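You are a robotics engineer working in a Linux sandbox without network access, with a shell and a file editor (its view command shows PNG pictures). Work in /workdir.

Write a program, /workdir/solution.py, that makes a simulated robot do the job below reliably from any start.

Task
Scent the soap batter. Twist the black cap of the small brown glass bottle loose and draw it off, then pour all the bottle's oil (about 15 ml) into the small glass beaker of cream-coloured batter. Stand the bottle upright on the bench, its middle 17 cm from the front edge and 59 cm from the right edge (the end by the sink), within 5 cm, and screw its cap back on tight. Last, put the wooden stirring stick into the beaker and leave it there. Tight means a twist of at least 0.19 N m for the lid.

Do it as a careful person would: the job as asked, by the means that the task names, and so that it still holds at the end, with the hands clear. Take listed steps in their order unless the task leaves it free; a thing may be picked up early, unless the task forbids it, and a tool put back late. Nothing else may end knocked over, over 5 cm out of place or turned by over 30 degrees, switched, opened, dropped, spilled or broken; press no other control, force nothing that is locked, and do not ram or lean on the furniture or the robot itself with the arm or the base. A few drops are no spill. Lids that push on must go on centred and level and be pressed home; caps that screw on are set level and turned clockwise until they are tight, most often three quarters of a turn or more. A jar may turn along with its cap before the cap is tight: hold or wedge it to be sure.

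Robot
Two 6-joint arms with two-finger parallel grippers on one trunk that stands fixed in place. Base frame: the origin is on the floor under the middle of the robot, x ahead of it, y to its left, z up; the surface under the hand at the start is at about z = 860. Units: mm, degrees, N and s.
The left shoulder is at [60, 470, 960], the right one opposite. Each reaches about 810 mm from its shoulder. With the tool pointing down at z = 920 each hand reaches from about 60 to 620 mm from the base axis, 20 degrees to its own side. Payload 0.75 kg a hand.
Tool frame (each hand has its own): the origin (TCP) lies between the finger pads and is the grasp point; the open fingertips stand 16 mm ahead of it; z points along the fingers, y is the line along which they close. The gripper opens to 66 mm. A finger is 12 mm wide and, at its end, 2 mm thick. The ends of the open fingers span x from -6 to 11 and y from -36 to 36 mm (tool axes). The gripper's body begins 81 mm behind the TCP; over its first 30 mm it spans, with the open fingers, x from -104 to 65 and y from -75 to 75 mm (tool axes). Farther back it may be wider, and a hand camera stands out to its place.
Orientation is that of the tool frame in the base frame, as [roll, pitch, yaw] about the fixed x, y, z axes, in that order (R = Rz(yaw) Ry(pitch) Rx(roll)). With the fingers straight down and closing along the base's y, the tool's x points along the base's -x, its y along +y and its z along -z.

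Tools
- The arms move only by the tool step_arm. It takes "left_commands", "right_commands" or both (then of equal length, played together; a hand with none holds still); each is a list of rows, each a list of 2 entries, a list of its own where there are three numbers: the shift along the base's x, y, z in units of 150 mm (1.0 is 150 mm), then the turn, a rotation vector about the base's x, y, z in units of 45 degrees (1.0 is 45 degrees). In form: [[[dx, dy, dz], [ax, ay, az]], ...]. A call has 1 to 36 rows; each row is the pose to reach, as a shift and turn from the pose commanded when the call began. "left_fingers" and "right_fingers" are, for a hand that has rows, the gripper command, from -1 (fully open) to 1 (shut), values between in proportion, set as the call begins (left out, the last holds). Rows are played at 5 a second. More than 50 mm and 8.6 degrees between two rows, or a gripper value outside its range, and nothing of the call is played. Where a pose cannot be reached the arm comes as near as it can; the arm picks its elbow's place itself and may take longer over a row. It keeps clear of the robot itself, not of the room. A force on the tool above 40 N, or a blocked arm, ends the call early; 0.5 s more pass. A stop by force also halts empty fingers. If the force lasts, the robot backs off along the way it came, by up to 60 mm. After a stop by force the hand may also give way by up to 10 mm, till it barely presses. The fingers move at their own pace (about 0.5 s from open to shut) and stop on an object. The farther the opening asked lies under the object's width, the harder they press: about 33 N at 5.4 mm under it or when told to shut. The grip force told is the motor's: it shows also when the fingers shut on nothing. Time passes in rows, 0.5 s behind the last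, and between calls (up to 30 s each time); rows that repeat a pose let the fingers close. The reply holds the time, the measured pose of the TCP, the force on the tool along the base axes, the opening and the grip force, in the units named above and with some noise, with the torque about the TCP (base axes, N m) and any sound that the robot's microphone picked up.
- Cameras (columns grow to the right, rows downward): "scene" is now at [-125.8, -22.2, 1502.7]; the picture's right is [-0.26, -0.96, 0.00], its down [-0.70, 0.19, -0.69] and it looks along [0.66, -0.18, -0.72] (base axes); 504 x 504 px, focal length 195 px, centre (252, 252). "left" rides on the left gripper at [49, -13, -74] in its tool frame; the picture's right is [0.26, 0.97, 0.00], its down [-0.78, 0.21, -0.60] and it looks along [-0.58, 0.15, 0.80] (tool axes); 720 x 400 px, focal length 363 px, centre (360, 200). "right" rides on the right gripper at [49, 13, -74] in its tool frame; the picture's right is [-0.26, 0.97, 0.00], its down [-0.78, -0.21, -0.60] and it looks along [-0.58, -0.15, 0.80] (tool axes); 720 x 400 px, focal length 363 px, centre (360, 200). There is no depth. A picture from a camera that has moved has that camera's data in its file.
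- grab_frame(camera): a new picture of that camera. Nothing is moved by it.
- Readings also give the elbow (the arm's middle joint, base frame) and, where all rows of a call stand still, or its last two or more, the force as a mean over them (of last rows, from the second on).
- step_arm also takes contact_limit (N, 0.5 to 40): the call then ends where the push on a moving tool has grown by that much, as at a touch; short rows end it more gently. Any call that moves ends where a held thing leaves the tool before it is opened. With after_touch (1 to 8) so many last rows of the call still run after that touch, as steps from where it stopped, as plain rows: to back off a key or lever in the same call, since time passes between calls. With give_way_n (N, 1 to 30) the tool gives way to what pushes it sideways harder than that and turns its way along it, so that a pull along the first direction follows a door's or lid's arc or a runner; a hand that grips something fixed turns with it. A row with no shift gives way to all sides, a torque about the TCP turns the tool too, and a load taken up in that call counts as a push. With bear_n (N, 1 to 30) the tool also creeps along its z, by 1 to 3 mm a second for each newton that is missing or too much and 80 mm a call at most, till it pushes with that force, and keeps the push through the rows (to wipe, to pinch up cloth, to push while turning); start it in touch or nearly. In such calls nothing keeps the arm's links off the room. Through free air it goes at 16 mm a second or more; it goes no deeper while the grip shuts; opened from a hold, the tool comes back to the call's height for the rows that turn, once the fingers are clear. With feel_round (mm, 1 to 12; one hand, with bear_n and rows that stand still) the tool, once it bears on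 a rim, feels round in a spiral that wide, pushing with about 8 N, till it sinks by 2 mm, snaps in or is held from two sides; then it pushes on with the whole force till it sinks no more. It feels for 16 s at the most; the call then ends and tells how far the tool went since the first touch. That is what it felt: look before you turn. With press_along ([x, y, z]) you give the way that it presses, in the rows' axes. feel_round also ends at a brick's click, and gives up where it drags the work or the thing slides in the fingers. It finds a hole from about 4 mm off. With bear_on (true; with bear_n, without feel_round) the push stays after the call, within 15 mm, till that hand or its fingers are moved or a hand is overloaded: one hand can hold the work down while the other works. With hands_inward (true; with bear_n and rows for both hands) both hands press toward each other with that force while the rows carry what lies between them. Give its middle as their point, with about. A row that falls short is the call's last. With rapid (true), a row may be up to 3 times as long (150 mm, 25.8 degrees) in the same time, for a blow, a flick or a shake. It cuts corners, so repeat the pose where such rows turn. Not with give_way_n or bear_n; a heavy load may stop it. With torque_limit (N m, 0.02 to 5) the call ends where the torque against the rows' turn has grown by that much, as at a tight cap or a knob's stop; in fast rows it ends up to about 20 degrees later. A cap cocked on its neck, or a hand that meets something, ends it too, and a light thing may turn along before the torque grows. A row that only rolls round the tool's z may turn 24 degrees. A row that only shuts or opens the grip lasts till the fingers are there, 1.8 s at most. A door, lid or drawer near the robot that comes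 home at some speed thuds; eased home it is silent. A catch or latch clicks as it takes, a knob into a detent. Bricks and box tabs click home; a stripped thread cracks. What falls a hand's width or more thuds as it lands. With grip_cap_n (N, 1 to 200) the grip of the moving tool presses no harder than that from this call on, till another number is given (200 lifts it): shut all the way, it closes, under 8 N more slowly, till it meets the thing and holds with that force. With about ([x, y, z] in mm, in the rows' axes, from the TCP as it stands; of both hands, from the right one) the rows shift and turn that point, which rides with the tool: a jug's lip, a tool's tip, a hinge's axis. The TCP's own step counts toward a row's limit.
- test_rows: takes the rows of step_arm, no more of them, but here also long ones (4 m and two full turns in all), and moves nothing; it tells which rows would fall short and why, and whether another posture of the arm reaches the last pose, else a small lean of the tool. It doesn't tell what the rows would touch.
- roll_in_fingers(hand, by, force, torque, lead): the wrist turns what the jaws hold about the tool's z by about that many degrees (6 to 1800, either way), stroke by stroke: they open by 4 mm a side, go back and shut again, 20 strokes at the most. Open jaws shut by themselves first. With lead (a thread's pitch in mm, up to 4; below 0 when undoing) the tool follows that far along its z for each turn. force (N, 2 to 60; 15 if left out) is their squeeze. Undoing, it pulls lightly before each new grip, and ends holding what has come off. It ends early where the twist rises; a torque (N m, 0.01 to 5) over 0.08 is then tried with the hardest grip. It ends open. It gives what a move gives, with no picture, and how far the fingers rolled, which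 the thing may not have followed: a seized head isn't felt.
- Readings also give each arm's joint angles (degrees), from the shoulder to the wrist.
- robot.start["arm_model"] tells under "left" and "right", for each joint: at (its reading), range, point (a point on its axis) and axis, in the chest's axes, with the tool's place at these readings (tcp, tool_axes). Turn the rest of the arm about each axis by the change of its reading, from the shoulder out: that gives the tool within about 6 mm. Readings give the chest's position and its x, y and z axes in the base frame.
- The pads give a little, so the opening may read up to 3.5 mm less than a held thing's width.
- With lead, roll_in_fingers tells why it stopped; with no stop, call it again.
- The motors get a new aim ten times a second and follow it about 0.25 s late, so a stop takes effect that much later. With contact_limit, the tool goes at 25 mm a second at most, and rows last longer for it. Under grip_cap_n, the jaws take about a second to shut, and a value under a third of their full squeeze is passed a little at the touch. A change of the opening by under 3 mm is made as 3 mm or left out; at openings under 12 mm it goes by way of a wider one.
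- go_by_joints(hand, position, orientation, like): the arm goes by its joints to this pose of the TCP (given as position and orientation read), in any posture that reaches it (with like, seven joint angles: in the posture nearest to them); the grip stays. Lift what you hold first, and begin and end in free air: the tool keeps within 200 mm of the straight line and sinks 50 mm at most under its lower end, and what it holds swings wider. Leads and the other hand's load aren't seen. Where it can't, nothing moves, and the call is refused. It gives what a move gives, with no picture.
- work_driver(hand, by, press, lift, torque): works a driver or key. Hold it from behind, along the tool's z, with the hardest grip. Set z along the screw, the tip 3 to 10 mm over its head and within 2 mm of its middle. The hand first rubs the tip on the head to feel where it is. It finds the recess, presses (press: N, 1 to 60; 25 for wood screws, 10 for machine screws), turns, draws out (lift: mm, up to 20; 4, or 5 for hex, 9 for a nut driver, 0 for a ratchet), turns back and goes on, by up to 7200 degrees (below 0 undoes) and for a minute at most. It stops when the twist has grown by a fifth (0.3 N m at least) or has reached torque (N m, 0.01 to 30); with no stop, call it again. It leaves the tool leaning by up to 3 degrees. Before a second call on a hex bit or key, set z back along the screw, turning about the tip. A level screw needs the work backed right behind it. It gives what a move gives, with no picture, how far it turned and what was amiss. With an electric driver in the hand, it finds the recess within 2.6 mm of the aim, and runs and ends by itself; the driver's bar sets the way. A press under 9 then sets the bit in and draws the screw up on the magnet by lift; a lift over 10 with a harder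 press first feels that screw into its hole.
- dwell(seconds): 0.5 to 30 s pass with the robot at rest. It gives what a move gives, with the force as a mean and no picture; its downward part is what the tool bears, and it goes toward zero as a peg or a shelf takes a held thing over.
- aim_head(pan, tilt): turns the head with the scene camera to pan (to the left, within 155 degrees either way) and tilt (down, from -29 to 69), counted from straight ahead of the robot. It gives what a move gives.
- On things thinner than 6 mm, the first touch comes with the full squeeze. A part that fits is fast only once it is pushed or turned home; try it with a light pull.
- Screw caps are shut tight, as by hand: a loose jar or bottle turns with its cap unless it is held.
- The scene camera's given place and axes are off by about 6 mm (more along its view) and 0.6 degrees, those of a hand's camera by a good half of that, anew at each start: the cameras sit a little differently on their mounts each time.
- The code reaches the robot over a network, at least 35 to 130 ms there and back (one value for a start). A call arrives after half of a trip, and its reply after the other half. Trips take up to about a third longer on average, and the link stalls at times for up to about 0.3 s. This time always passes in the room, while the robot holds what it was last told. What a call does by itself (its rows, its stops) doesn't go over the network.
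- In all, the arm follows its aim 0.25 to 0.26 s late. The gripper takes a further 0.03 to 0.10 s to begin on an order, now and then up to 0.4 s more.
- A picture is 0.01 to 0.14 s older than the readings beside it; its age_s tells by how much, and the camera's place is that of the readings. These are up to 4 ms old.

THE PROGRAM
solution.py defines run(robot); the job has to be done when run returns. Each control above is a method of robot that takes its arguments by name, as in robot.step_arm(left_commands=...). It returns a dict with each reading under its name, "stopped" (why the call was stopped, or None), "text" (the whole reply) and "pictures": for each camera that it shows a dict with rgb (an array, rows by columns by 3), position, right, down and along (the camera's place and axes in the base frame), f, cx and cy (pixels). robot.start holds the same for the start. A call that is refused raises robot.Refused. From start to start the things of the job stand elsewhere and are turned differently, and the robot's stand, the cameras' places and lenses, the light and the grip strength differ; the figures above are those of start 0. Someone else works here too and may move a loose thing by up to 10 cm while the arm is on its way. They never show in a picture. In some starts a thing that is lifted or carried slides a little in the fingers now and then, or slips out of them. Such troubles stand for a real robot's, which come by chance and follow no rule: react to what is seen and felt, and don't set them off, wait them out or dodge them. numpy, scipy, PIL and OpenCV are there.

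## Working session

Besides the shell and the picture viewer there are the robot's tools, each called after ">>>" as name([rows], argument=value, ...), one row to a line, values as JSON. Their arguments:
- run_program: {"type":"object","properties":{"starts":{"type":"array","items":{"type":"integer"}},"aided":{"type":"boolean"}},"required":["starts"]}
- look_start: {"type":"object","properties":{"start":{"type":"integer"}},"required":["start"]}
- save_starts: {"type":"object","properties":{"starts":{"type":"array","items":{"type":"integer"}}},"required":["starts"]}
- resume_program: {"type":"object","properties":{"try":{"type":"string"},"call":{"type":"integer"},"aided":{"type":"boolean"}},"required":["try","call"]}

Start 0 reads:
time_s: 0.0
left_position: [262.4, 124.7, 1161.6]
left_orientation: [179.3, -0.3, 179.9]
left_contact_force: [0.6, 0.7, 0.0]
left_ft_torque: [-0.01, 0.02, 0.01]
left_grip_width: 66.0
left_finger_force: 0.1
left_joint angles: [59.7, 13.9, 0.0, 51.7, 0.0, 115.2, 59.5]
left_elbow: [126.1, 357.9, 1236.8]
right_position: [279.3, -80.7, 1161.1]
right_orientation: [-179.5, -0.3, 180.0]
right_contact_force: [1.3, 2.2, 2.6]
right_ft_torque: [-0.12, 0.06, 0.0]
right_grip_width: 66.0
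right_finger_force: 0.1
right_joint angles: [60.6, 30.3, 0.0, 24.7, 0.0, 125.5, 60.5]
right_elbow: [159.1, -292.9, 1188.9]
chest position: [0.1, 0.1, 960.0]
chest axes: [[1.0, -0.0002, 0.0], [0.0002, 1.0, 0.0], [0.0, 0.0, 1.0]]
head pan, tilt: [-15.3, 46.5]
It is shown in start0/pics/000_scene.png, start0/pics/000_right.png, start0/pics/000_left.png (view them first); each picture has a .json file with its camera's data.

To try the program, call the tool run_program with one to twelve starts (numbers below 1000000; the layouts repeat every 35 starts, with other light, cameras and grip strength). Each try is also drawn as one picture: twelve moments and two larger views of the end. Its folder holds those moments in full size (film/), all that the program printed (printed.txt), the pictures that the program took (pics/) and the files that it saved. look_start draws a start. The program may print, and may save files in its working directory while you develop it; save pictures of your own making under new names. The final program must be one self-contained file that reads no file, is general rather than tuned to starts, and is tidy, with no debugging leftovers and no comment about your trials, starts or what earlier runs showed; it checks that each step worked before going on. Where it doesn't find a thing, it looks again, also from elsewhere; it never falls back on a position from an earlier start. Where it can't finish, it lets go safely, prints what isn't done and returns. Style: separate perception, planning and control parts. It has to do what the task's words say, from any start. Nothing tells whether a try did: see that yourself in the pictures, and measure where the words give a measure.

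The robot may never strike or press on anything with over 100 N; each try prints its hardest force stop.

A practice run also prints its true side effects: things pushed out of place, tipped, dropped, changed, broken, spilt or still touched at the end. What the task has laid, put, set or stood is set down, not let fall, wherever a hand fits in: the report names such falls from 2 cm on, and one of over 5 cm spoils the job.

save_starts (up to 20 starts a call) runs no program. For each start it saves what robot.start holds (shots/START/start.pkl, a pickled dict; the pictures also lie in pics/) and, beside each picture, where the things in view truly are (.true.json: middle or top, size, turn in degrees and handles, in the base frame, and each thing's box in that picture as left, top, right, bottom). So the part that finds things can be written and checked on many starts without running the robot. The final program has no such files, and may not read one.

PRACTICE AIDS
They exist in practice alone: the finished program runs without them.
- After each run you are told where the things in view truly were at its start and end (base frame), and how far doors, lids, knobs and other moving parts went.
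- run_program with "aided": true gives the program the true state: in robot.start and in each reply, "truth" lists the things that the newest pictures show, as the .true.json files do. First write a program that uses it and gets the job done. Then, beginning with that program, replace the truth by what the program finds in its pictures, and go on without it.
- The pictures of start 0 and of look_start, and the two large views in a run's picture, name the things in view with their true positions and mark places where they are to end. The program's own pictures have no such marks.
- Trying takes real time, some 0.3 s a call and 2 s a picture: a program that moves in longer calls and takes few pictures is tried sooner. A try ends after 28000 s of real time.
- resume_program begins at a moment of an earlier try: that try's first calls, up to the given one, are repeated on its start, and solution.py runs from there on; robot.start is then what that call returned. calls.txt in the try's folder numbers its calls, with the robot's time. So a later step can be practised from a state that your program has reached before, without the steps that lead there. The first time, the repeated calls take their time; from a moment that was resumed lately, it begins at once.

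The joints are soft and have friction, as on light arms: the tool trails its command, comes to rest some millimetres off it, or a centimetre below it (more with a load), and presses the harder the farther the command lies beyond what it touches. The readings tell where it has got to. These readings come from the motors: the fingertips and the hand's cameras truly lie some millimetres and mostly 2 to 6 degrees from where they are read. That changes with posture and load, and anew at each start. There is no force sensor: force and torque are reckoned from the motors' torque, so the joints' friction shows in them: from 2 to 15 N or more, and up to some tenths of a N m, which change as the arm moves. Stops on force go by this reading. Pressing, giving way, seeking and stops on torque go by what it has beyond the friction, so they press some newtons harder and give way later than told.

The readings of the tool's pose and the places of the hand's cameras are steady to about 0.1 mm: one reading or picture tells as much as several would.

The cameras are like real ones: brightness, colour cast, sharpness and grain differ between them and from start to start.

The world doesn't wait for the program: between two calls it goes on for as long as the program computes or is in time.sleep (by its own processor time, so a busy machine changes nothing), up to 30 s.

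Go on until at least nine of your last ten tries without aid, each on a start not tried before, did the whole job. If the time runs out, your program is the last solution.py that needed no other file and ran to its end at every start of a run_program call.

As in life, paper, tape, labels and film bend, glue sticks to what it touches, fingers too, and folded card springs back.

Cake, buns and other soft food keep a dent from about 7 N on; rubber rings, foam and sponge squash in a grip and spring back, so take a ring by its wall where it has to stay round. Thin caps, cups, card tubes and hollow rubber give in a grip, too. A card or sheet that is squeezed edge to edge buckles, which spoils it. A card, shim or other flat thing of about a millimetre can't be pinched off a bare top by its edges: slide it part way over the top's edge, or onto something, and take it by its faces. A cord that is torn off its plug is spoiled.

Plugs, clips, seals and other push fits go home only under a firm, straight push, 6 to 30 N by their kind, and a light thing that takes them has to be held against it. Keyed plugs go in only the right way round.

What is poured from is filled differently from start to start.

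```bash
cd /workdir; ls -laR . | head -50; cat start0/pics/*.json; nproc; free -g; python3 -c "import numpy, scipy, cv2, PIL; print(numpy.__version__, scipy.__version__, cv2.__version__, PIL.__version__)"; python3 --version
```

```text
.:
total 16
drwxr-xr-x  4 agent agent 4096 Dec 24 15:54 .
drwxr-xr-x 22 root  root  4096 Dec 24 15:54 ..
drwxr-xr-x  2 agent agent 4096 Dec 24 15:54 pics
drwxr-xr-x  3 agent agent 4096 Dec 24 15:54 start0

./pics:
total 8
drwxr-xr-x 2 agent agent 4096 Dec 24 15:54 .
drwxr-xr-x 4 agent agent 4096 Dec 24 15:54 ..

./start0:
total 12
drwxr-xr-x 3 agent agent 4096 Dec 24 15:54 .
drwxr-xr-x 4 agent agent 4096 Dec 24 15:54 ..
drwxr-xr-x 2 agent agent 4096 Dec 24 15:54 pics

./start0/pics:
total 1048
drwxr-xr-x 2 agent agent   4096 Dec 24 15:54 .
drwxr-xr-x 3 agent agent   4096 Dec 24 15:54 ..
-rw-r--r-- 1 agent agent    196 Jan  1  1970 000_left.json
-rw-r--r-- 1 agent agent 309150 Jan  1  1970 000_left.png
-rw-r--r-- 1 agent agent    197 Jan  1  1970 000_right.json
-rw-r--r-- 1 agent agent 341697 Jan  1  1970 000_right.png
-rw-r--r-- 1 agent agent    198 Jan  1  1970 000_scene.json
-rw-r--r-- 1 agent agent 396124 Jan  1  1970 000_scene.png
{"position": [214.3, 110.8, 1235.0], "right": [-0.2538, 0.9672, 0.0119], "down": [0.7794, 0.1973, 0.5946], "along": [0.5727, 0.1602, -0.8039], "f": 363.0, "cx": 360.0, "cy": 200.0, "age_s": 0.029}{"position": [230.9, -67.8, 1234.7], "right": [0.2561, 0.9666, -0.0099], "down": [0.7787, -0.2002, 0.5946], "along": [0.5726, -0.1601, -0.804], "f": 363.0, "cx": 360.0, "cy": 200.0, "age_s": 0.031}{"position": [-125.8, -22.2, 1502.7], "right": [-0.2647, -0.9643, 0.0], "down": [-0.6991, 0.1919, -0.6888], "along": [0.6643, -0.1823, -0.7249], "f": 195.4, "cx": 252.0, "cy": 252.0, "age_s": 0.032}2
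               total        used        free      shared  buff/cache   available
Mem:               3           0           3           0           0           3
Swap:              0           0           0
2.3.5 1.16.1 4.12.0 12.3.0
Python 3.13.15
```

View /workdir/start0/pics/000_scene.png

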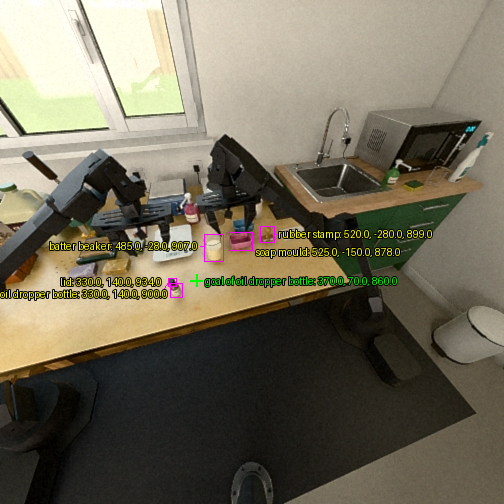

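View /workdir/start0/pics/000_right.png

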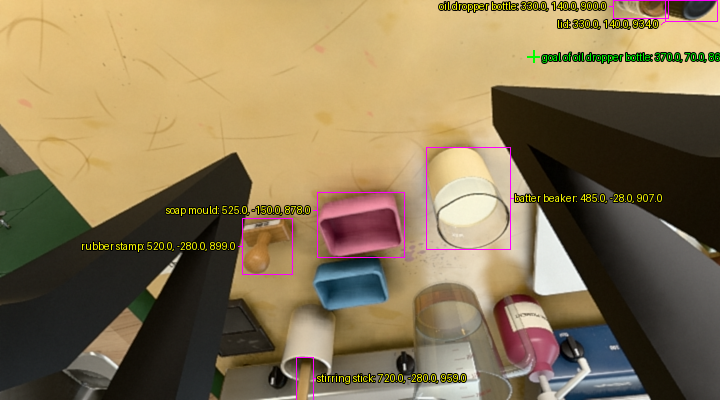

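View /workdir/start0/pics/000_left.png

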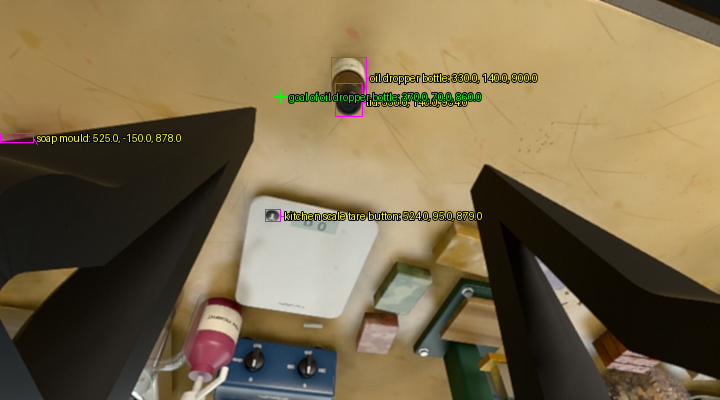

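>>> save_starts(starts=[0,1,2,3,4,5,6,7,8,9,10,11,12,13,14,15,16,17,18,19])

```text
shots/0: start.pkl, pics/000_scene.true.json, pics/000_right.true.json, pics/000_left.true.json
shots/1: start.pkl, pics/000_scene.true.json, pics/000_right.true.json, pics/000_left.true.json
shots/2: start.pkl, pics/000_scene.true.json, pics/000_right.true.json, pics/000_left.true.json
shots/3: start.pkl, pics/000_scene.true.json, pics/000_right.true.json, pics/000_left.true.json
shots/4: start.pkl, pics/000_scene.true.json, pics/000_right.true.json, pics/000_left.true.json
shots/5: start.pkl, pics/000_scene.true.json, pics/000_right.true.json, pics/000_left.true.json
shots/6: start.pkl, pics/000_scene.true.json, pics/000_right.true.json, pics/000_left.true.json
shots/7: start.pkl, pics/000_scene.true.json, pics/000_right.true.json, pics/000_left.true.json
shots/8: start.pkl, pics/000_scene.true.json, pics/000_right.true.json, pics/000_left.true.json
shots/9: start.pkl, pics/000_scene.true.json, pics/000_right.true.json, pics/000_left.true.json
shots/10: start.pkl, pics/000_scene.true.json, pics/000_right.true.json, pics/000_left.true.json
shots/11: start.pkl, pics/000_scene.true.json, pics/000_right.true.json, pics/000_left.true.json
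shots/12: start.pkl, pics/000_scene.true.json, pics/000_right.true.json, pics/000_left.true.json
shots/13: start.pkl, pics/000_scene.true.json, pics/000_right.true.json, pics/000_left.true.json
shots/14: start.pkl, pics/000_scene.true.json, pics/000_right.true.json, pics/000_left.true.json
shots/15: start.pkl, pics/000_scene.true.json, pics/000_right.true.json, pics/000_left.true.json
shots/16: start.pkl, pics/000_scene.true.json, pics/000_right.true.json, pics/000_left.true.json
shots/17: start.pkl, pics/000_scene.true.json, pics/000_right.true.json, pics/000_left.true.json
shots/18: start.pkl, pics/000_scene.true.json, pics/000_right.true.json, pics/000_left.true.json
shots/19: start.pkl, pics/000_scene.true.json, pics/000_right.true.json, pics/000_left.true.json
```

>>> look_start(start=1)

```text
time_s: 0.0
left_position: [309.7, 172.7, 1161.6]
left_orientation: [179.5, -0.4, -180.0]
left_contact_force: [-0.4, -0.8, 0.3]
left_ft_torque: [0.0, -0.02, 0.01]
left_grip_width: 66.0
left_finger_force: 0.0
left_joint angles: [50.0, 10.8, 0.0, 56.1, 0.0, 113.8, 50.0]
left_elbow: [134.1, 382.0, 1244.1]
right_position: [279.2, -79.8, 1160.1]
right_orientation: [-179.5, -0.3, 179.9]
right_contact_force: [0.0, -1.5, -0.6]
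right_ft_torque: [0.08, -0.01, -0.01]
right_grip_width: 66.0
right_finger_force: 0.1
right_joint angles: [60.6, 30.5, 0.0, 24.6, 0.0, 125.5, 60.7]
right_elbow: [160.1, -293.1, 1188.1]
chest position: [0.0, -0.0, 960.0]
chest axes: [[1.0, -0.0002, 0.0], [0.0002, 1.0, 0.0], [0.0, 0.0, 1.0]]
head pan, tilt: [-19.2, 42.1]
pictures: runs/002_start1/pics/000_scene.png, runs/002_start1/pics/000_right.png, runs/002_start1/pics/000_left.png
```

>>> save_starts(starts=[20,21,22,23,24,25,26,27,28,29,30,31,32,33,34])

```text
shots/20: start.pkl, pics/000_scene.true.json, pics/000_right.true.json, pics/000_left.true.json
shots/21: start.pkl, pics/000_scene.true.json, pics/000_right.true.json, pics/000_left.true.json
shots/22: start.pkl, pics/000_scene.true.json, pics/000_right.true.json, pics/000_left.true.json
shots/23: start.pkl, pics/000_scene.true.json, pics/000_right.true.json, pics/000_left.true.json
shots/24: start.pkl, pics/000_scene.true.json, pics/000_right.true.json, pics/000_left.true.json
shots/25: start.pkl, pics/000_scene.true.json, pics/000_right.true.json, pics/000_left.true.json
shots/26: start.pkl, pics/000_scene.true.json, pics/000_right.true.json, pics/000_left.true.json
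shots/27: start.pkl, pics/000_scene.true.json, pics/000_right.true.json, pics/000_left.true.json
shots/28: start.pkl, pics/000_scene.true.json, pics/000_right.true.json, pics/000_left.true.json
shots/29: start.pkl, pics/000_scene.true.json, pics/000_right.true.json, pics/000_left.true.json
shots/30: start.pkl, pics/000_scene.true.json, pics/000_right.true.json, pics/000_left.true.json
shots/31: start.pkl, pics/000_scene.true.json, pics/000_right.true.json, pics/000_left.true.json
shots/32: start.pkl, pics/000_scene.true.json, pics/000_right.true.json, pics/000_left.true.json
shots/33: start.pkl, pics/000_scene.true.json, pics/000_right.true.json, pics/000_left.true.json
shots/34: start.pkl, pics/000_scene.true.json, pics/000_right.true.json, pics/000_left.true.json
```

```bash
cd /workdir; ls -R shots/0 runs; cat shots/0/pics/*.true.json; python3 -c "
import pickle,numpy as np
d=pickle.load(open('shots/0/start.pkl','rb'))
for k,v in d.items():
    if k=='pictures':
        for c,p in v.items(): print(c,{a:(b if a!='rgb' else b.shape) for a,b in p.items()})
    else: print(k,repr(v))
"
```

```text
runs:
002_start1

runs/002_start1:
pics

runs/002_start1/pics:
000_left.json
000_left.png
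000_right.json
000_right.png
000_scene.json
000_scene.png

shots/0:
pics
start.pkl

shots/0/pics:
000_left.json
000_left.png
000_left.true.json
000_right.json
000_right.png
000_right.true.json
000_scene.json
000_scene.png
000_scene.true.json
{"time_s": 0.0, "things": [{"name": "oil dropper bottle", "centre": [330.0, 140.0, 900.0], "size": [32.0, 32.0, 80.0], "yaw": -60.0, "tilt": 0, "foot_top_z": [860.0, 940.0], "box": [331, 57, 366, 97]}, {"name": "batter beaker", "centre": [485.0, -28.0, 907.0], "size": [75.0, 71.0, 95.0], "yaw": 55.0, "tilt": 0, "foot_top_z": [860.0, 955.0]}, {"name": "soap bench", "top": [675.0, 550.0, 860.0], "size": [2120.0, 930.0], "yaw": -90.0}, {"name": "stirring stick", "centre": [720.0, -280.0, 959.0], "size": [16.0, 7.0, 190.0], "yaw": -90.0, "tilt": 0, "foot_top_z": [864.0, 1054.0]}, {"name": "lid", "centre": [330.0, 140.0, 934.0], "size": [24.0, 24.0, 18.0], "yaw": -60.0, "tilt": 0, "foot_top_z": [925.0, 943.0], "box": [335, 83, 362, 116]}, {"name": "soap mould", "centre": [525.0, -150.0, 878.0], "size": [98.0, 68.0, 36.0], "yaw": -90.0, "tilt": 0, "foot_top_z": [860.0, 896.0], "box": [0, 133, 33, 142]}, {"name": "kitchen scale tare button", "centre": [524.0, 95.0, 879.0], "handles": [[524.0, 95.0, 881.0]], "moves": "slides", "axis": [0.0, 0.0, -1.0], "now": -0.0, "shut_open": [0.0, 2.0], "box": [265, 209, 280, 221]}, {"name": "rubber stamp", "centre": [520.0, -280.0, 899.0], "size": [62.0, 32.0, 78.0], "yaw": -90.0, "tilt": 0, "foot_top_z": [860.0, 938.0], "handles": [[520.0, -280.0, 921.0]]}]}{"time_s": 0.0, "things": [{"name": "oil dropper bottle", "centre": [330.0, 140.0, 900.0], "size": [32.0, 32.0, 80.0], "yaw": -60.0, "tilt": 0, "foot_top_z": [860.0, 940.0], "box": [613, 0, 668, 18]}, {"name": "batter beaker", "centre": [485.0, -28.0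, 907.0], "size": [75.0, 71.0, 95.0], "yaw": 55.0, "tilt": 0, "foot_top_z": [860.0, 955.0], "box": [426, 147, 510, 249]}, {"name": "soap bench", "top": [675.0, 550.0, 860.0], "size": [2120.0, 930.0], "yaw": -90.0}, {"name": "stirring stick", "centre": [720.0, -280.0, 959.0], "size": [16.0, 7.0, 190.0], "yaw": -90.0, "tilt": 0, "foot_top_z": [864.0, 1054.0], "box": [296, 357, 313, 400]}, {"name": "lid", "centre": [330.0, 140.0, 934.0], "size": [24.0, 24.0, 18.0], "yaw": -60.0, "tilt": 0, "foot_top_z": [925.0, 943.0], "box": [665, 0, 717, 21]}, {"name": "soap mould", "centre": [525.0, -150.0, 878.0], "size": [98.0, 68.0, 36.0], "yaw": -90.0, "tilt": 0, "foot_top_z": [860.0, 896.0], "box": [317, 192, 404, 257]}, {"name": "kitchen scale tare button", "centre": [524.0, 95.0, 879.0], "handles": [[524.0, 95.0, 881.0]], "moves": "slides", "axis": [0.0, 0.0, -1.0], "now": -0.0, "shut_open": [0.0, 2.0]}, {"name": "rubber stamp", "centre": [520.0, -280.0, 899.0], "size": [62.0, 32.0, 78.0], "yaw": -90.0, "tilt": 0, "foot_top_z": [860.0, 938.0], "handles": [[520.0, -280.0, 921.0]], "box": [242, 218, 292, 274]}]}{"time_s": 0.0, "things": [{"name": "oil dropper bottle", "centre": [330.0, 140.0, 900.0], "size": [32.0, 32.0, 80.0], "yaw": -60.0, "tilt": 0, "foot_top_z": [860.0, 940.0], "box": [170, 283, 182, 297]}, {"name": "batter beaker", "centre": [485.0, -28.0, 907.0], "size": [75.0, 71.0, 95.0], "yaw": 55.0, "tilt": 0, "foot_top_z": [860.0, 955.0], "box": [204, 234, 223, 261]}, {"name": "soap bench", "top": [675.0, 550.0, 860.0], "size": [2120.0, 930.0], "yaw": -90.0}, {"name": "stirring stick", "centre": [720.0, -280.0, 959.0], "size": [16.0, 7.0, 190.0], "yaw": -90.0, "tilt": 0, "foot_top_z": [864.0, 1054.0]}, {"name": "lid", "centre": [330.0, 140.0, 934.0], "size": [24.0, 24.0,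 18.0], "yaw": -60.0, "tilt": 0, "foot_top_z": [925.0, 943.0], "box": [168, 278, 176, 286]}, {"name": "soap mould", "centre": [525.0, -150.0, 878.0], "size": [98.0, 68.0, 36.0], "yaw": -90.0, "tilt": 0, "foot_top_z": [860.0, 896.0], "box": [229, 232, 252, 250]}, {"name": "kitchen scale tare button", "centre": [524.0, 95.0, 879.0], "handles": [[524.0, 95.0, 881.0]], "moves": "slides", "axis": [0.0, 0.0, -1.0], "now": -0.0, "shut_open": [0.0, 2.0]}, {"name": "rubber stamp", "centre": [520.0, -280.0, 899.0], "size": [62.0, 32.0, 78.0], "yaw": -90.0, "tilt": 0, "foot_top_z": [860.0, 938.0], "handles": [[520.0, -280.0, 921.0]], "box": [260, 226, 274, 242]}]}stopped None
text 'time_s: 0.0\nleft_position: [262.4, 124.7, 1161.6]\nleft_orientation: [179.3, -0.3, 179.9]\nleft_contact_force: [0.6, 0.7, 0.0]\nleft_ft_torque: [-0.01, 0.02, 0.01]\nleft_grip_width: 66.0\nleft_finger_force: 0.1\nleft_joint angles: [59.7, 13.9, 0.0, 51.7, 0.0, 115.2, 59.5]\nleft_elbow: [126.1, 357.9, 1236.8]\nright_position: [279.3, -80.7, 1161.1]\nright_orientation: [-179.5, -0.3, 180.0]\nright_contact_force: [1.3, 2.2, 2.6]\nright_ft_torque: [-0.12, 0.06, 0.0]\nright_grip_width: 66.0\nright_finger_force: 0.1\nright_joint angles: [60.6, 30.3, 0.0, 24.7, 0.0, 125.5, 60.5]\nright_elbow: [159.1, -292.9, 1188.9]\nchest position: [0.1, 0.1, 960.0]\nchest axes: [[1.0, -0.0002, 0.0], [0.0002, 1.0, 0.0], [0.0, 0.0, 1.0]]\nhead pan, tilt: [-15.3, 46.5]'
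time_s 0.0
left_position [262.4, 124.7, 1161.6]
left_orientation [179.3, -0.3, 179.9]
left_contact_force [0.6, 0.7, 0.0]
left_ft_torque [-0.01, 0.02, 0.01]
left_grip_width 66.0
left_finger_force 0.1
left_joint angles [59.7, 13.9, 0.0, 51.7, 0.0, 115.2, 59.5]
left_elbow [126.1, 357.9, 1236.8]
right_position [279.3, -80.7, 1161.1]
right_orientation [-179.5, -0.3, 180.0]
right_contact_force [1.3, 2.2, 2.6]
right_ft_torque [-0.12, 0.06, 0.0]
right_grip_width 66.0
right_finger_force 0.1
right_joint angles [60.6, 30.3, 0.0, 24.7, 0.0, 125.5, 60.5]
right_elbow [159.1, -292.9, 1188.9]
chest position [0.1, 0.1, 960.0]
chest axes [[1.0, -0.0002, 0.0], [0.0002, 1.0, 0.0], [0.0, 0.0, 1.0]]
head pan, tilt [-15.3, 46.5]
scene {'position': array([-125.8,  -22.2, 1502.7]), 'right': array([-0.2647, -0.9643,  0.    ]), 'down': array([-0.6991,  0.1919, -0.6888]), 'along': array([ 0.6643, -0.1823, -0.7249]), 'f': 195.4, 'cx': 252.0, 'cy': 252.0, 'age_s': 0.032, 'rgb': (504, 504, 3)}
right {'position': array([ 230.9,  -67.8, 1234.7]), 'right': array([ 0.2561,  0.9666, -0.0099]), 'down': array([ 0.7787, -0.2002,  0.5946]), 'along': array([ 0.5726, -0.1601, -0.804 ]), 'f': 363.0, 'cx': 360.0, 'cy': 200.0, 'age_s': 0.031, 'rgb': (400, 720, 3)}
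left {'position': array([ 214.3,  110.8, 1235. ]), 'right': array([-0.2538,  0.9672,  0.0119]), 'down': array([0.7794, 0.1973, 0.5946]), 'along': array([ 0.5727,  0.1602, -0.8039]), 'f': 363.0, 'cx': 360.0, 'cy': 200.0, 'age_s': 0.029, 'rgb': (400, 720, 3)}
arm_model {'left': {'at': [59.66, 13.86, 0.0, 51.68, -0.04, 115.21, 59.52], 'range': [[-175.0, 175.0], [-104.0, 70.0], [0.0, 0.0], [2.0, 178.0], [-175.0, 175.0], [-105.0, 126.0], [-175.0, 175.0]], 'point': [[60.0, 470.0, -48.0], [60.0, 470.0, 0.0], [60.0, 470.0, 0.0], [125.5, 358.1, 277.0], [217.5, 201.0, 359.8], [263.4, 122.4, 401.2], [262.8, 123.6, 296.5]], 'axis': [[0.0, 0.0, -1.0], [0.8631, 0.5051, 0.0], [0.0, 0.0, 0.0], [0.8631, 0.5051, 0.0], [-0.4598, 0.7856, -0.414], [0.8629, 0.5054, 0.0007], [0.006, -0.0116, 0.9999]], 'slides': [False, False, False, False, False, False, False], 'tcp': [262.3, 124.7, 201.5], 'tool_axes': [[-1.0, 0.0014, 0.0052], [0.0014, 0.9999, 0.0116], [-0.0052, 0.0116, -0.9999]]}, 'right': {'at': [60.63, 30.32, 0.0, 24.73, 0.03, 125.53, 60.55], 'range': [[-175.0, 175.0], [-104.0, 70.0], [0.0, 0.0], [2.0, 178.0], [-175.0, 175.0], [-105.0, 126.0], [-175.0, 175.0]], 'point': [[60.0, -470.0, -48.1], [60.0, -470.0, 0.0], [60.0, -470.0, 0.0], [159.5, -293.2, 228.9], [239.9, -150.4, 343.5], [280.1, -79.0, 400.8], [279.6, -79.9, 296.1]], 'axis': [[0.0, 0.0, 1.0], [-0.8714, 0.4905, 0.0], [0.0, 0.0, 0.0], [-0.8714, 0.4905, 0.0], [0.402, 0.7142, 0.5729], [-0.8716, 0.4903, 0.0004], [-0.0053, -0.0086, -0.9999]], 'slides': [False, False, False, False, False, False, False], 'tcp': [279.1, -80.7, 201.1], 'tool_axes': [[-1.0, -0.0009, 0.0045], [-0.0009, 1.0, -0.0086], [-0.0045, -0.0086, -1.0]]}}
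```

View /workdir/runs/002_start1/pics/000_scene.png

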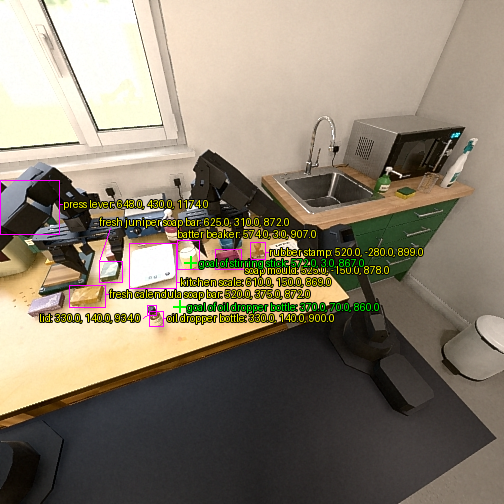

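```bash
cd /workdir; cat > tab.py <<'E'
import json,pickle,numpy as np
names=set()
for s in range(35):
    T={}
    for c in ['scene','left','right']:
        for t in json.load(open(f'shots/{s}/pics/000_{c}.true.json'))['things']:
            T.setdefault(t['name'],t)
            if 'box' in t: T[t['name']].setdefault('seen',[]).append(c[0])
    names|=set(T)
    d=pickle.load(open(f'shots/{s}/start.pkl','rb'))
    def f(n):
        t=T.get(n)
        if not t: return '--'
        return f"{t.get('centre',t.get('top'))} y{t.get('yaw')} t{t.get('tilt')} {''.join(t.get('seen',[]))}"
    print(s,'B',f('oil dropper bottle'),'K',f('batter beaker'),'S',f('stirring stick'),'T',f('soap bench'))
    print('    L',d['left_position'],d['left_orientation'],'R',d['right_position'],d['right_orientation'],d['head pan, tilt'],d['pictures']['scene']['f'],d['pictures']['left']['f'],d['pictures']['right']['f'],d['pictures']['scene']['position'])
print(names)
E
python3 tab.py
```

```text
0 B [330.0, 140.0, 900.0] y-60.0 t0 slr K [485.0, -28.0, 907.0] y55.0 t0 sr S [720.0, -280.0, 959.0] y-90.0 t0 r T [675.0, 550.0, 860.0] y-90.0 tNone 
    L [262.4, 124.7, 1161.6] [179.3, -0.3, 179.9] R [279.3, -80.7, 1161.1] [-179.5, -0.3, 180.0] [-15.3, 46.5] 195.4 363.0 363.0 [-125.8  -22.2 1502.7]
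1 B [330.0, 140.0, 900.0] y-60.0 t0 slr K [574.0, 3.0, 907.0] y174.0 t0 sr S [720.0, -280.0, 959.0] y-90.0 t0 r T [675.0, 550.0, 860.0] y-90.0 tNone 
    L [309.7, 172.7, 1161.6] [179.5, -0.4, -180.0] R [279.2, -79.8, 1160.1] [-179.5, -0.3, 179.9] [-19.2, 42.1] 215.5 363.0 363.0 [-124.1  -28.9 1509.3]
2 B [330.0, 140.0, 900.0] y-60.0 t0 slr K [530.0, -3.0, 907.0] y-15.0 t0 slr S [720.0, -280.0, 959.0] y-90.0 t0 r T [675.0, 550.0, 860.0] y-90.0 tNone 
    L [266.0, 116.1, 1161.2] [179.4, -0.4, 179.9] R [272.9, -99.3, 1160.7] [-179.3, -0.3, 180.0] [-16.7, 48.1] 203.2 363.0 363.0 [-127.8  -23.7 1500.3]
3 B [330.0, 140.0, 900.0] y-60.0 t0 slr K [442.0, -26.0, 907.0] y39.0 t0 slr S [720.0, -280.0, 959.0] y-90.0 t0 r T [675.0, 550.0, 860.0] y-90.0 tNone 
    L [305.8, 179.2, 1161.8] [179.4, -0.4, 180.0] R [261.9, -126.7, 1182.5] [-179.5, -0.3, -179.9] [-15.0, 39.2] 246.5 363.0 363.0 [-119.9  -23.3 1513.9]
4 B [330.0, 140.0, 900.0] y-60.0 t0 sl K [433.0, -15.0, 907.0] y67.0 t0 sl S [720.0, -280.0, 959.0] y-90.0 t0 s T [675.0, 550.0, 860.0] y-90.0 tNone 
    L [270.0, 106.2, 1161.1] [179.3, -0.4, 179.9] R [300.7, -469.7, 1157.8] [180.0, -0.4, -179.9] [-15.3, 43.1] 243.8 363.0 363.0 [-123.   -22.9 1507.7]
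5 B [330.0, 140.0, 900.0] y-60.0 t0 slr K [504.0, -39.0, 907.0] y158.0 t0 sr S [720.0, -280.0, 959.0] y-90.0 t0 r T [675.0, 550.0, 860.0] y-90.0 tNone 
    L [256.0, 136.4, 1162.3] [179.5, -0.2, 180.0] R [273.9, -95.6, 1161.1] [-179.4, -0.3, -179.9] [-14.3, 51.4] 235.4 363.0 363.0 [-130.1  -19.6 1495.7]
6 B [330.0, 190.0, 900.0] y-60.0 t0 sl K [566.0, 55.0, 907.0] y111.0 t0 sl S [720.0, -230.0, 959.0] y-90.0 t0 s T [675.0, 600.0, 860.0] y-90.0 tNone 
    L [293.7, 198.7, 1161.7] [179.4, -0.4, 179.9] R [300.7, -470.2, 1158.7] [179.9, -0.3, 179.7] [-9.8, 44.4] 239.8 363.0 363.0 [-122.3  -14.7 1505.8]
7 B [330.0, 140.0, 900.0] y-60.0 t0 slr K [570.0, -33.0, 907.0] y-12.0 t0 slr S [720.0, -280.0, 959.0] y-90.0 t0 r T [675.0, 550.0, 860.0] y-90.0 tNone 
    L [259.2, 130.9, 1161.4] [179.4, -0.4, -180.0] R [274.0, -95.9, 1160.6] [-179.3, -0.4, -180.0] [-19.1, 53.0] 234.1 363.0 363.0 [-133.7  -25.4 1493.5]
8 B [330.0, 140.0, 900.0] y-60.0 t0 slr K [396.0, -17.0, 907.0] y-30.0 t0 slr S [720.0, -280.0, 959.0] y-90.0 t0 r T [675.0, 550.0, 860.0] y-90.0 tNone 
    L [266.0, 117.0, 1161.7] [179.5, -0.3, 180.0] R [262.0, -124.7, 1161.8] [-179.6, -0.3, -179.9] [-13.3, 45.1] 188.1 363.0 363.0 [-123.9  -19.6 1504.8]
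9 B [330.0, 140.0, 900.0] y-60.0 t0 sl K [454.0, -7.0, 907.0] y85.0 t0 sl S [720.0, -280.0, 959.0] y-90.0 t0 sr T [675.0, 550.0, 860.0] y-90.0 tNone 
    L [268.1, 112.3, 1161.4] [179.4, -0.3, 180.0] R [300.5, -469.9, 1158.3] [-180.0, -0.4, 179.9] [-21.4, 40.4] 195.8 363.0 363.0 [-124.   -32.6 1511.8]
10 B [330.0, 140.0, 900.0] y-60.0 t0 slr K [557.0, 2.0, 907.0] y4.0 t0 slr S [720.0, -280.0, 959.0] y-90.0 t0 r T [675.0, 550.0, 860.0] y-90.0 tNone 
    L [265.6, 117.0, 1162.2] [179.5, -0.3, 179.9] R [274.5, -95.1, 1161.3] [-179.4, -0.3, -180.0] [-12.5, 48.4] 208.5 363.0 363.0 [-126.6  -17.8 1499.9]
11 B [330.0, 140.0, 900.0] y-60.0 t0 slr K [425.0, -36.0, 907.0] y-48.0 t0 sr S [720.0, -280.0, 959.0] y-90.0 t0 r T [675.0, 550.0, 860.0] y-90.0 tNone 
    L [266.2, 116.0, 1161.6] [179.4, -0.4, 179.9] R [275.6, -90.9, 1161.1] [-179.4, -0.3, -179.9] [-19.5, 41.0] 191.0 363.0 363.0 [-123.3  -29.6 1511. ]
12 B [330.0, 190.0, 900.0] y-60.0 t0 slr K [405.0, -28.0, 907.0] y-19.0 t0 slr S [720.0, -230.0, 959.0] y-90.0 t0 sr T [675.0, 600.0, 860.0] y-90.0 tNone 
    L [308.4, 175.5, 1161.7] [179.4, -0.4, -180.0] R [275.5, -92.7, 1161.7] [-179.4, -0.2, -179.9] [-13.2, 46.3] 260.4 363.0 363.0 [-124.9  -19.3 1503. ]
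13 B [330.0, 140.0, 900.0] y-60.0 t0 sl K [570.0, 0.0, 907.0] y-96.0 t0 slr S [720.0, -280.0, 959.0] y-90.0 t0 r T [675.0, 550.0, 860.0] y-90.0 tNone 
    L [257.6, 133.6, 1161.9] [179.5, -0.3, 180.0] R [276.9, -88.0, 1161.6] [-179.5, -0.4, -179.9] [-14.8, 38.1] 218.9 363.0 363.0 [-119.2  -23.2 1515.4]
14 B [380.0, 190.0, 900.0] y-60.0 t0 slr K [613.0, 46.0, 907.0] y-16.0 t0 slr S [770.0, -230.0, 959.0] y-90.0 t0 r T [725.0, 600.0, 860.0] y-90.0 tNone 
    L [290.6, 203.4, 1162.0] [179.5, -0.3, 179.9] R [275.4, -91.9, 1161.0] [-179.3, -0.4, -179.9] [-10.1, 46.3] 251.9 363.0 363.0 [-124.   -14.7 1503. ]
15 B [380.0, 140.0, 900.0] y-60.0 t0 slr K [544.0, -40.0, 907.0] y12.0 t0 slr S [770.0, -280.0, 959.0] y-90.0 t0 r T [725.0, 550.0, 860.0] y-90.0 tNone 
    L [254.3, 139.3, 1183.3] [179.4, -0.3, -180.0] R [263.1, -122.3, 1161.3] [-179.4, -0.3, 180.0] [-15.1, 41.5] 257.0 363.0 363.0 [-121.6  -23.  1510.3]
16 B [330.0, 140.0, 900.0] y-60.0 t0 slr K [450.0, -31.0, 907.0] y9.0 t0 sr S [720.0, -280.0, 959.0] y-90.0 t0 r T [675.0, 550.0, 860.0] y-90.0 tNone 
    L [268.3, 110.6, 1161.9] [179.4, -0.3, 179.9] R [277.7, -84.4, 1163.2] [-179.8, -0.1, -179.9] [-18.0, 52.0] 193.5 363.0 363.0 [-132.1  -24.3 1494.9]
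17 B [380.0, 190.0, 900.0] y-60.0 t0 slr K [481.0, -46.0, 907.0] y-109.0 t0 sr S [770.0, -230.0, 959.0] y-90.0 t0 r T [725.0, 600.0, 860.0] y-90.0 tNone 
    L [255.3, 138.4, 1162.3] [179.6, -0.2, -179.9] R [275.6, -91.2, 1161.0] [-179.4, -0.3, -179.9] [-9.5, 46.7] 204.1 363.0 363.0 [-124.2  -13.8 1502.4]
18 B [330.0, 140.0, 900.0] y-60.0 t0 sl K [480.0, -6.0, 907.0] y64.0 t0 sl S [720.0, -280.0, 959.0] y-90.0 t0 s T [675.0, 550.0, 860.0] y-90.0 tNone 
    L [255.0, 138.5, 1162.0] [179.5, -0.3, 179.9] R [300.4, -470.2, 1158.5] [180.0, -0.3, -179.9] [-19.1, 41.9] 212.6 363.0 363.0 [-123.8  -28.8 1509.6]
19 B [330.0, 190.0, 900.0] y-60.0 t0 slr K [426.0, -25.0, 907.0] y-103.0 t0 slr S [720.0, -230.0, 959.0] y-90.0 t0 r T [675.0, 600.0, 860.0] y-90.0 tNone 
    L [261.2, 126.2, 1161.6] [179.4, -0.3, -180.0] R [272.9, -100.2, 1161.5] [-179.5, -0.3, 180.0] [-10.9, 49.4] 224.5 363.0 363.0 [-127.2  -15.3 1498.4]
20 B [330.0, 90.0, 900.0] y-60.0 t0 slr K [412.0, -75.0, 907.0] y-142.0 t0 slr S [720.0, -330.0, 959.0] y-90.0 t0 r T [675.0, 500.0, 860.0] y-90.0 tNone 
    L [275.6, 92.4, 1160.6] [179.3, -0.3, 180.0] R [267.7, -111.5, 1161.2] [-179.5, -0.3, -180.0] [-20.1, 49.3] 258.1 363.0 363.0 [-130.5  -28.  1498.7]
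21 B [330.0, 140.0, 900.0] y-60.0 t0 sl K [530.0, -13.0, 907.0] y-119.0 t0 slr S [720.0, -280.0, 959.0] y-90.0 t0 r T [675.0, 550.0, 860.0] y-90.0 tNone 
    L [255.7, 137.2, 1161.6] [179.5, -0.4, 179.9] R [275.6, -90.4, 1161.5] [-179.4, -0.4, -179.8] [-19.9, 51.0] 232.3 363.0 363.0 [-132.1  -27.1 1496.2]
22 B [330.0, 140.0, 900.0] y-60.0 t0 slr K [509.0, -20.0, 907.0] y73.0 t0 sr S [720.0, -280.0, 959.0] y-90.0 t0 sr T [675.0, 550.0, 860.0] y-90.0 tNone 
    L [308.6, 175.1, 1161.4] [179.4, -0.4, 179.9] R [264.5, -120.4, 1161.1] [-179.3, -0.3, 180.0] [-17.3, 50.5] 252.6 363.0 363.0 [-130.4  -23.8 1496.9]
23 B [330.0, 140.0, 900.0] y-60.0 t0 slr K [500.0, -13.0, 907.0] y93.0 t0 slr S [720.0, -280.0, 959.0] y-90.0 t0 r T [675.0, 550.0, 860.0] y-90.0 tNone 
    L [262.7, 123.9, 1161.7] [179.5, -0.2, 180.0] R [274.3, -94.9, 1161.4] [-179.4, -0.3, 180.0] [-15.7, 45.3] 217.2 363.0 363.0 [-125.   -23.1 1504.4]
24 B [330.0, 140.0, 900.0] y-60.0 t0 slr K [431.0, -35.0, 907.0] y-131.0 t0 slr S [720.0, -280.0, 959.0] y-90.0 t0 r T [675.0, 550.0, 860.0] y-90.0 tNone 
    L [264.4, 120.5, 1161.3] [179.4, -0.3, 179.9] R [265.6, -117.7, 1162.0] [-179.5, -0.2, -179.9] [-16.6, 49.4] 212.5 363.0 363.0 [-129.   -23.2 1498.5]
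25 B [330.0, 140.0, 900.0] y-60.0 t0 slr K [414.0, -30.0, 907.0] y-165.0 t0 slr S [720.0, -280.0, 959.0] y-90.0 t0 r T [675.0, 550.0, 860.0] y-90.0 tNone 
    L [263.7, 122.5, 1161.8] [179.4, -0.3, 179.9] R [277.6, -83.6, 1161.4] [-179.4, -0.4, -179.9] [-18.5, 52.8] 238.5 363.0 363.0 [-133.2  -24.7 1493.7]
26 B [330.0, 140.0, 900.0] y-60.0 t0 slr K [540.0, -6.0, 907.0] y169.0 t0 slr S [720.0, -280.0, 959.0] y-90.0 t0 r T [675.0, 550.0, 860.0] y-90.0 tNone 
    L [262.7, 123.8, 1161.2] [179.4, -0.5, 179.9] R [273.2, -99.1, 1161.0] [-179.4, -0.3, -179.9] [-15.0, 42.3] 214.3 363.0 363.0 [-122.3  -22.6 1509. ]
27 B [330.0, 140.0, 900.0] y-60.0 t0 slr K [498.0, -4.0, 907.0] y-95.0 t0 slr S [720.0, -280.0, 959.0] y-90.0 t0 r T [675.0, 550.0, 860.0] y-90.0 tNone 
    L [260.5, 128.0, 1161.6] [179.5, -0.3, 180.0] R [274.3, -94.2, 1161.3] [-179.4, -0.3, -179.8] [-19.0, 46.5] 223.3 363.0 363.0 [-127.5  -27.4 1502.6]
28 B [330.0, 190.0, 900.0] y-60.0 t0 sl K [485.0, 19.0, 907.0] y78.0 t0 sr S [720.0, -230.0, 959.0] y-90.0 t0 r T [675.0, 600.0, 860.0] y-90.0 tNone 
    L [295.1, 197.1, 1161.3] [179.5, -0.4, 179.9] R [274.7, -92.6, 1161.2] [-179.4, -0.3, -179.9] [-13.0, 44.7] 240.4 363.0 363.0 [-123.4  -19.2 1505.4]
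29 B [330.0, 140.0, 900.0] y-60.0 t0 slr K [445.0, -35.0, 907.0] y9.0 t0 sr S [720.0, -280.0, 959.0] y-90.0 t0 r T [675.0, 550.0, 860.0] y-90.0 tNone 
    L [274.3, 96.9, 1160.8] [179.4, -0.3, 179.9] R [273.2, -98.5, 1160.6] [-179.3, -0.4, -179.9] [-12.2, 46.2] 199.4 363.0 363.0 [-124.5  -17.7 1503.1]
30 B [330.0, 90.0, 900.0] y-60.0 t0 slr K [534.0, -49.0, 907.0] y-89.0 t0 slr S [720.0, -330.0, 959.0] y-90.0 t0 r T [675.0, 500.0, 860.0] y-90.0 tNone 
    L [275.9, 90.8, 1161.6] [179.4, -0.3, 179.9] R [264.1, -119.3, 1161.7] [-179.5, -0.3, 180.0] [-22.9, 39.5] 197.9 363.0 363.0 [-124.2  -34.9 1513.4]
31 B [330.0, 140.0, 900.0] y-60.0 t0 slr K [433.0, -94.0, 907.0] y75.0 t0 slr S [720.0, -280.0, 959.0] y-90.0 t0 r T --
    L [278.6, 83.3, 1161.0] [179.4, -0.3, 179.9] R [257.8, -133.0, 1161.4] [-179.5, -0.3, -180.0] [-14.2, 45.1] 226.4 363.0 363.0 [-124.3  -21.  1504.7]
32 B [330.0, 140.0, 900.0] y-60.0 t0 slr K [419.0, -37.0, 907.0] y-40.0 t0 sr S [720.0, -280.0, 959.0] y-90.0 t0 sr T [675.0, 550.0, 860.0] y-90.0 tNone 
    L [255.1, 136.7, 1162.0] [179.6, -0.3, 179.9] R [268.8, -109.3, 1161.6] [-179.5, -0.2, -180.0] [-17.9, 45.8] 247.2 363.0 363.0 [-126.4  -26.1 1503.8]
33 B [330.0, 90.0, 900.0] y-60.0 t0 slr K [498.0, -53.0, 907.0] y130.0 t0 sr S [720.0, -330.0, 959.0] y-90.0 t0 r T [675.0, 500.0, 860.0] y-90.0 tNone 
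    L [264.9, 119.2, 1161.8] [179.4, -0.3, 179.9] R [260.8, -126.9, 1161.3] [-179.5, -0.4, -180.0] [-22.2, 47.1] 230.4 363.0 363.0 [-129.6  -31.6 1501.9]
34 B [330.0, 140.0, 900.0] y-60.0 t0 slr K [542.0, 1.0, 907.0] y140.0 t0 slr S [720.0, -280.0, 959.0] y-90.0 t0 r T [675.0, 550.0, 860.0] y-90.0 tNone 
    L [260.8, 128.0, 1182.5] [179.4, -0.3, 179.9] R [271.3, -103.0, 1161.1] [-179.3, -0.3, 180.0] [-18.2, 47.5] 251.6 363.0 363.0 [-128.   -25.9 1501.2]
{'fresh juniper soap bar', 'fresh calendula soap bar', 'oil dropper bottle', 'rubber stamp', 'kitchen scale', 'press lever', 'kitchen scale tare button', 'stirring stick', 'batter beaker', 'lid', 'soap bench', 'batch card', 'soap mould'}
```

```bash
cd /workdir; mkdir -p v; cat > mont.py <<'E'
import pickle,numpy as np,cv2
def ld(s): return pickle.load(open(f'shots/{s}/start.pkl','rb'))
ims=[]
for s in [0,4,6,9,14,18]:
    im=ld(s)['pictures']['scene']['rgb']
    ims.append(im)
m=np.vstack([np.hstack(ims[:3]),np.hstack(ims[3:])])
cv2.imwrite('v/m1.png',m[...,::-1])
im=ld(4)['pictures']['scene']['rgb'][150:400,0:400]
cv2.imwrite('v/m2.png',cv2.resize(im,None,fx=4,fy=4,interpolation=cv2.INTER_CUBIC)[...,::-1])
ims=[]
for s in [2,3,9,12]:
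    p=ld(s)['pictures']
    ims.append(np.hstack([p['right']['rgb'],p['left']['rgb']]))
cv2.imwrite('v/m3.png',np.vstack(ims)[...,::-1])
E
python3 mont.py; python3 -c "
import json
seen=set()
for s in range(35):
    for c in ['scene','left','right']:
        for t in json.load(open(f'/workdir/shots/{s}/pics/000_{c}.true.json'))['things']:
            if t['name'] not in seen:
                seen.add(t['name']); print(s,t)
"
```

```text
0 {'name': 'oil dropper bottle', 'centre': [330.0, 140.0, 900.0], 'size': [32.0, 32.0, 80.0], 'yaw': -60.0, 'tilt': 0, 'foot_top_z': [860.0, 940.0], 'box': [170, 283, 182, 297]}
0 {'name': 'batter beaker', 'centre': [485.0, -28.0, 907.0], 'size': [75.0, 71.0, 95.0], 'yaw': 55.0, 'tilt': 0, 'foot_top_z': [860.0, 955.0], 'box': [204, 234, 223, 261]}
0 {'name': 'soap bench', 'top': [675.0, 550.0, 860.0], 'size': [2120.0, 930.0], 'yaw': -90.0}
0 {'name': 'stirring stick', 'centre': [720.0, -280.0, 959.0], 'size': [16.0, 7.0, 190.0], 'yaw': -90.0, 'tilt': 0, 'foot_top_z': [864.0, 1054.0]}
0 {'name': 'lid', 'centre': [330.0, 140.0, 934.0], 'size': [24.0, 24.0, 18.0], 'yaw': -60.0, 'tilt': 0, 'foot_top_z': [925.0, 943.0], 'box': [168, 278, 176, 286]}
0 {'name': 'soap mould', 'centre': [525.0, -150.0, 878.0], 'size': [98.0, 68.0, 36.0], 'yaw': -90.0, 'tilt': 0, 'foot_top_z': [860.0, 896.0], 'box': [229, 232, 252, 250]}
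0 {'name': 'kitchen scale tare button', 'centre': [524.0, 95.0, 879.0], 'handles': [[524.0, 95.0, 881.0]], 'moves': 'slides', 'axis': [0.0, 0.0, -1.0], 'now': -0.0, 'shut_open': [0.0, 2.0]}
0 {'name': 'rubber stamp', 'centre': [520.0, -280.0, 899.0], 'size': [62.0, 32.0, 78.0], 'yaw': -90.0, 'tilt': 0, 'foot_top_z': [860.0, 938.0], 'handles': [[520.0, -280.0, 921.0]], 'box': [260, 226, 274, 242]}
1 {'name': 'fresh calendula soap bar', 'centre': [520.0, 375.0, 872.0], 'size': [89.0, 61.0, 25.0], 'yaw': -96.0, 'tilt': 0, 'foot_top_z': [860.0, 885.0], 'box': [69, 285, 105, 307]}
1 {'name': 'kitchen scale', 'centre': [610.0, 150.0, 869.0], 'size': [170.0, 220.0, 18.0], 'yaw': -90.0, 'tilt': 0, 'foot_top_z': [860.0, 878.0], 'box': [129, 243, 176, 288]}
1 {'name': 'press lever', 'centre': [648.0, 430.0, 1174.0], 'handles': [[621.0, 430.0, 1250.0]], 'moves': 'turns', 'axis': [0.0, -1.0, 0.0], 'pivot': [690.0, 430.0, 1060.0], 'now': -0.0, 'shut_open': [0.0, 90.0], 'box': [0, 180, 59, 234]}
1 {'name': 'fresh juniper soap bar', 'centre': [625.0, 310.0, 872.0], 'size': [88.0, 60.0, 25.0], 'yaw': -5.0, 'tilt': 0, 'foot_top_z': [860.0, 885.0], 'box': [99, 261, 122, 282]}
4 {'name': 'batch card', 'centre': [530.0, -420.0, 860.0], 'size': [127.0, 76.0, 0.0], 'yaw': -87.0, 'tilt': 0, 'foot_top_z': [860.0, 860.0], 'box': [286, 236, 323, 254]}
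```

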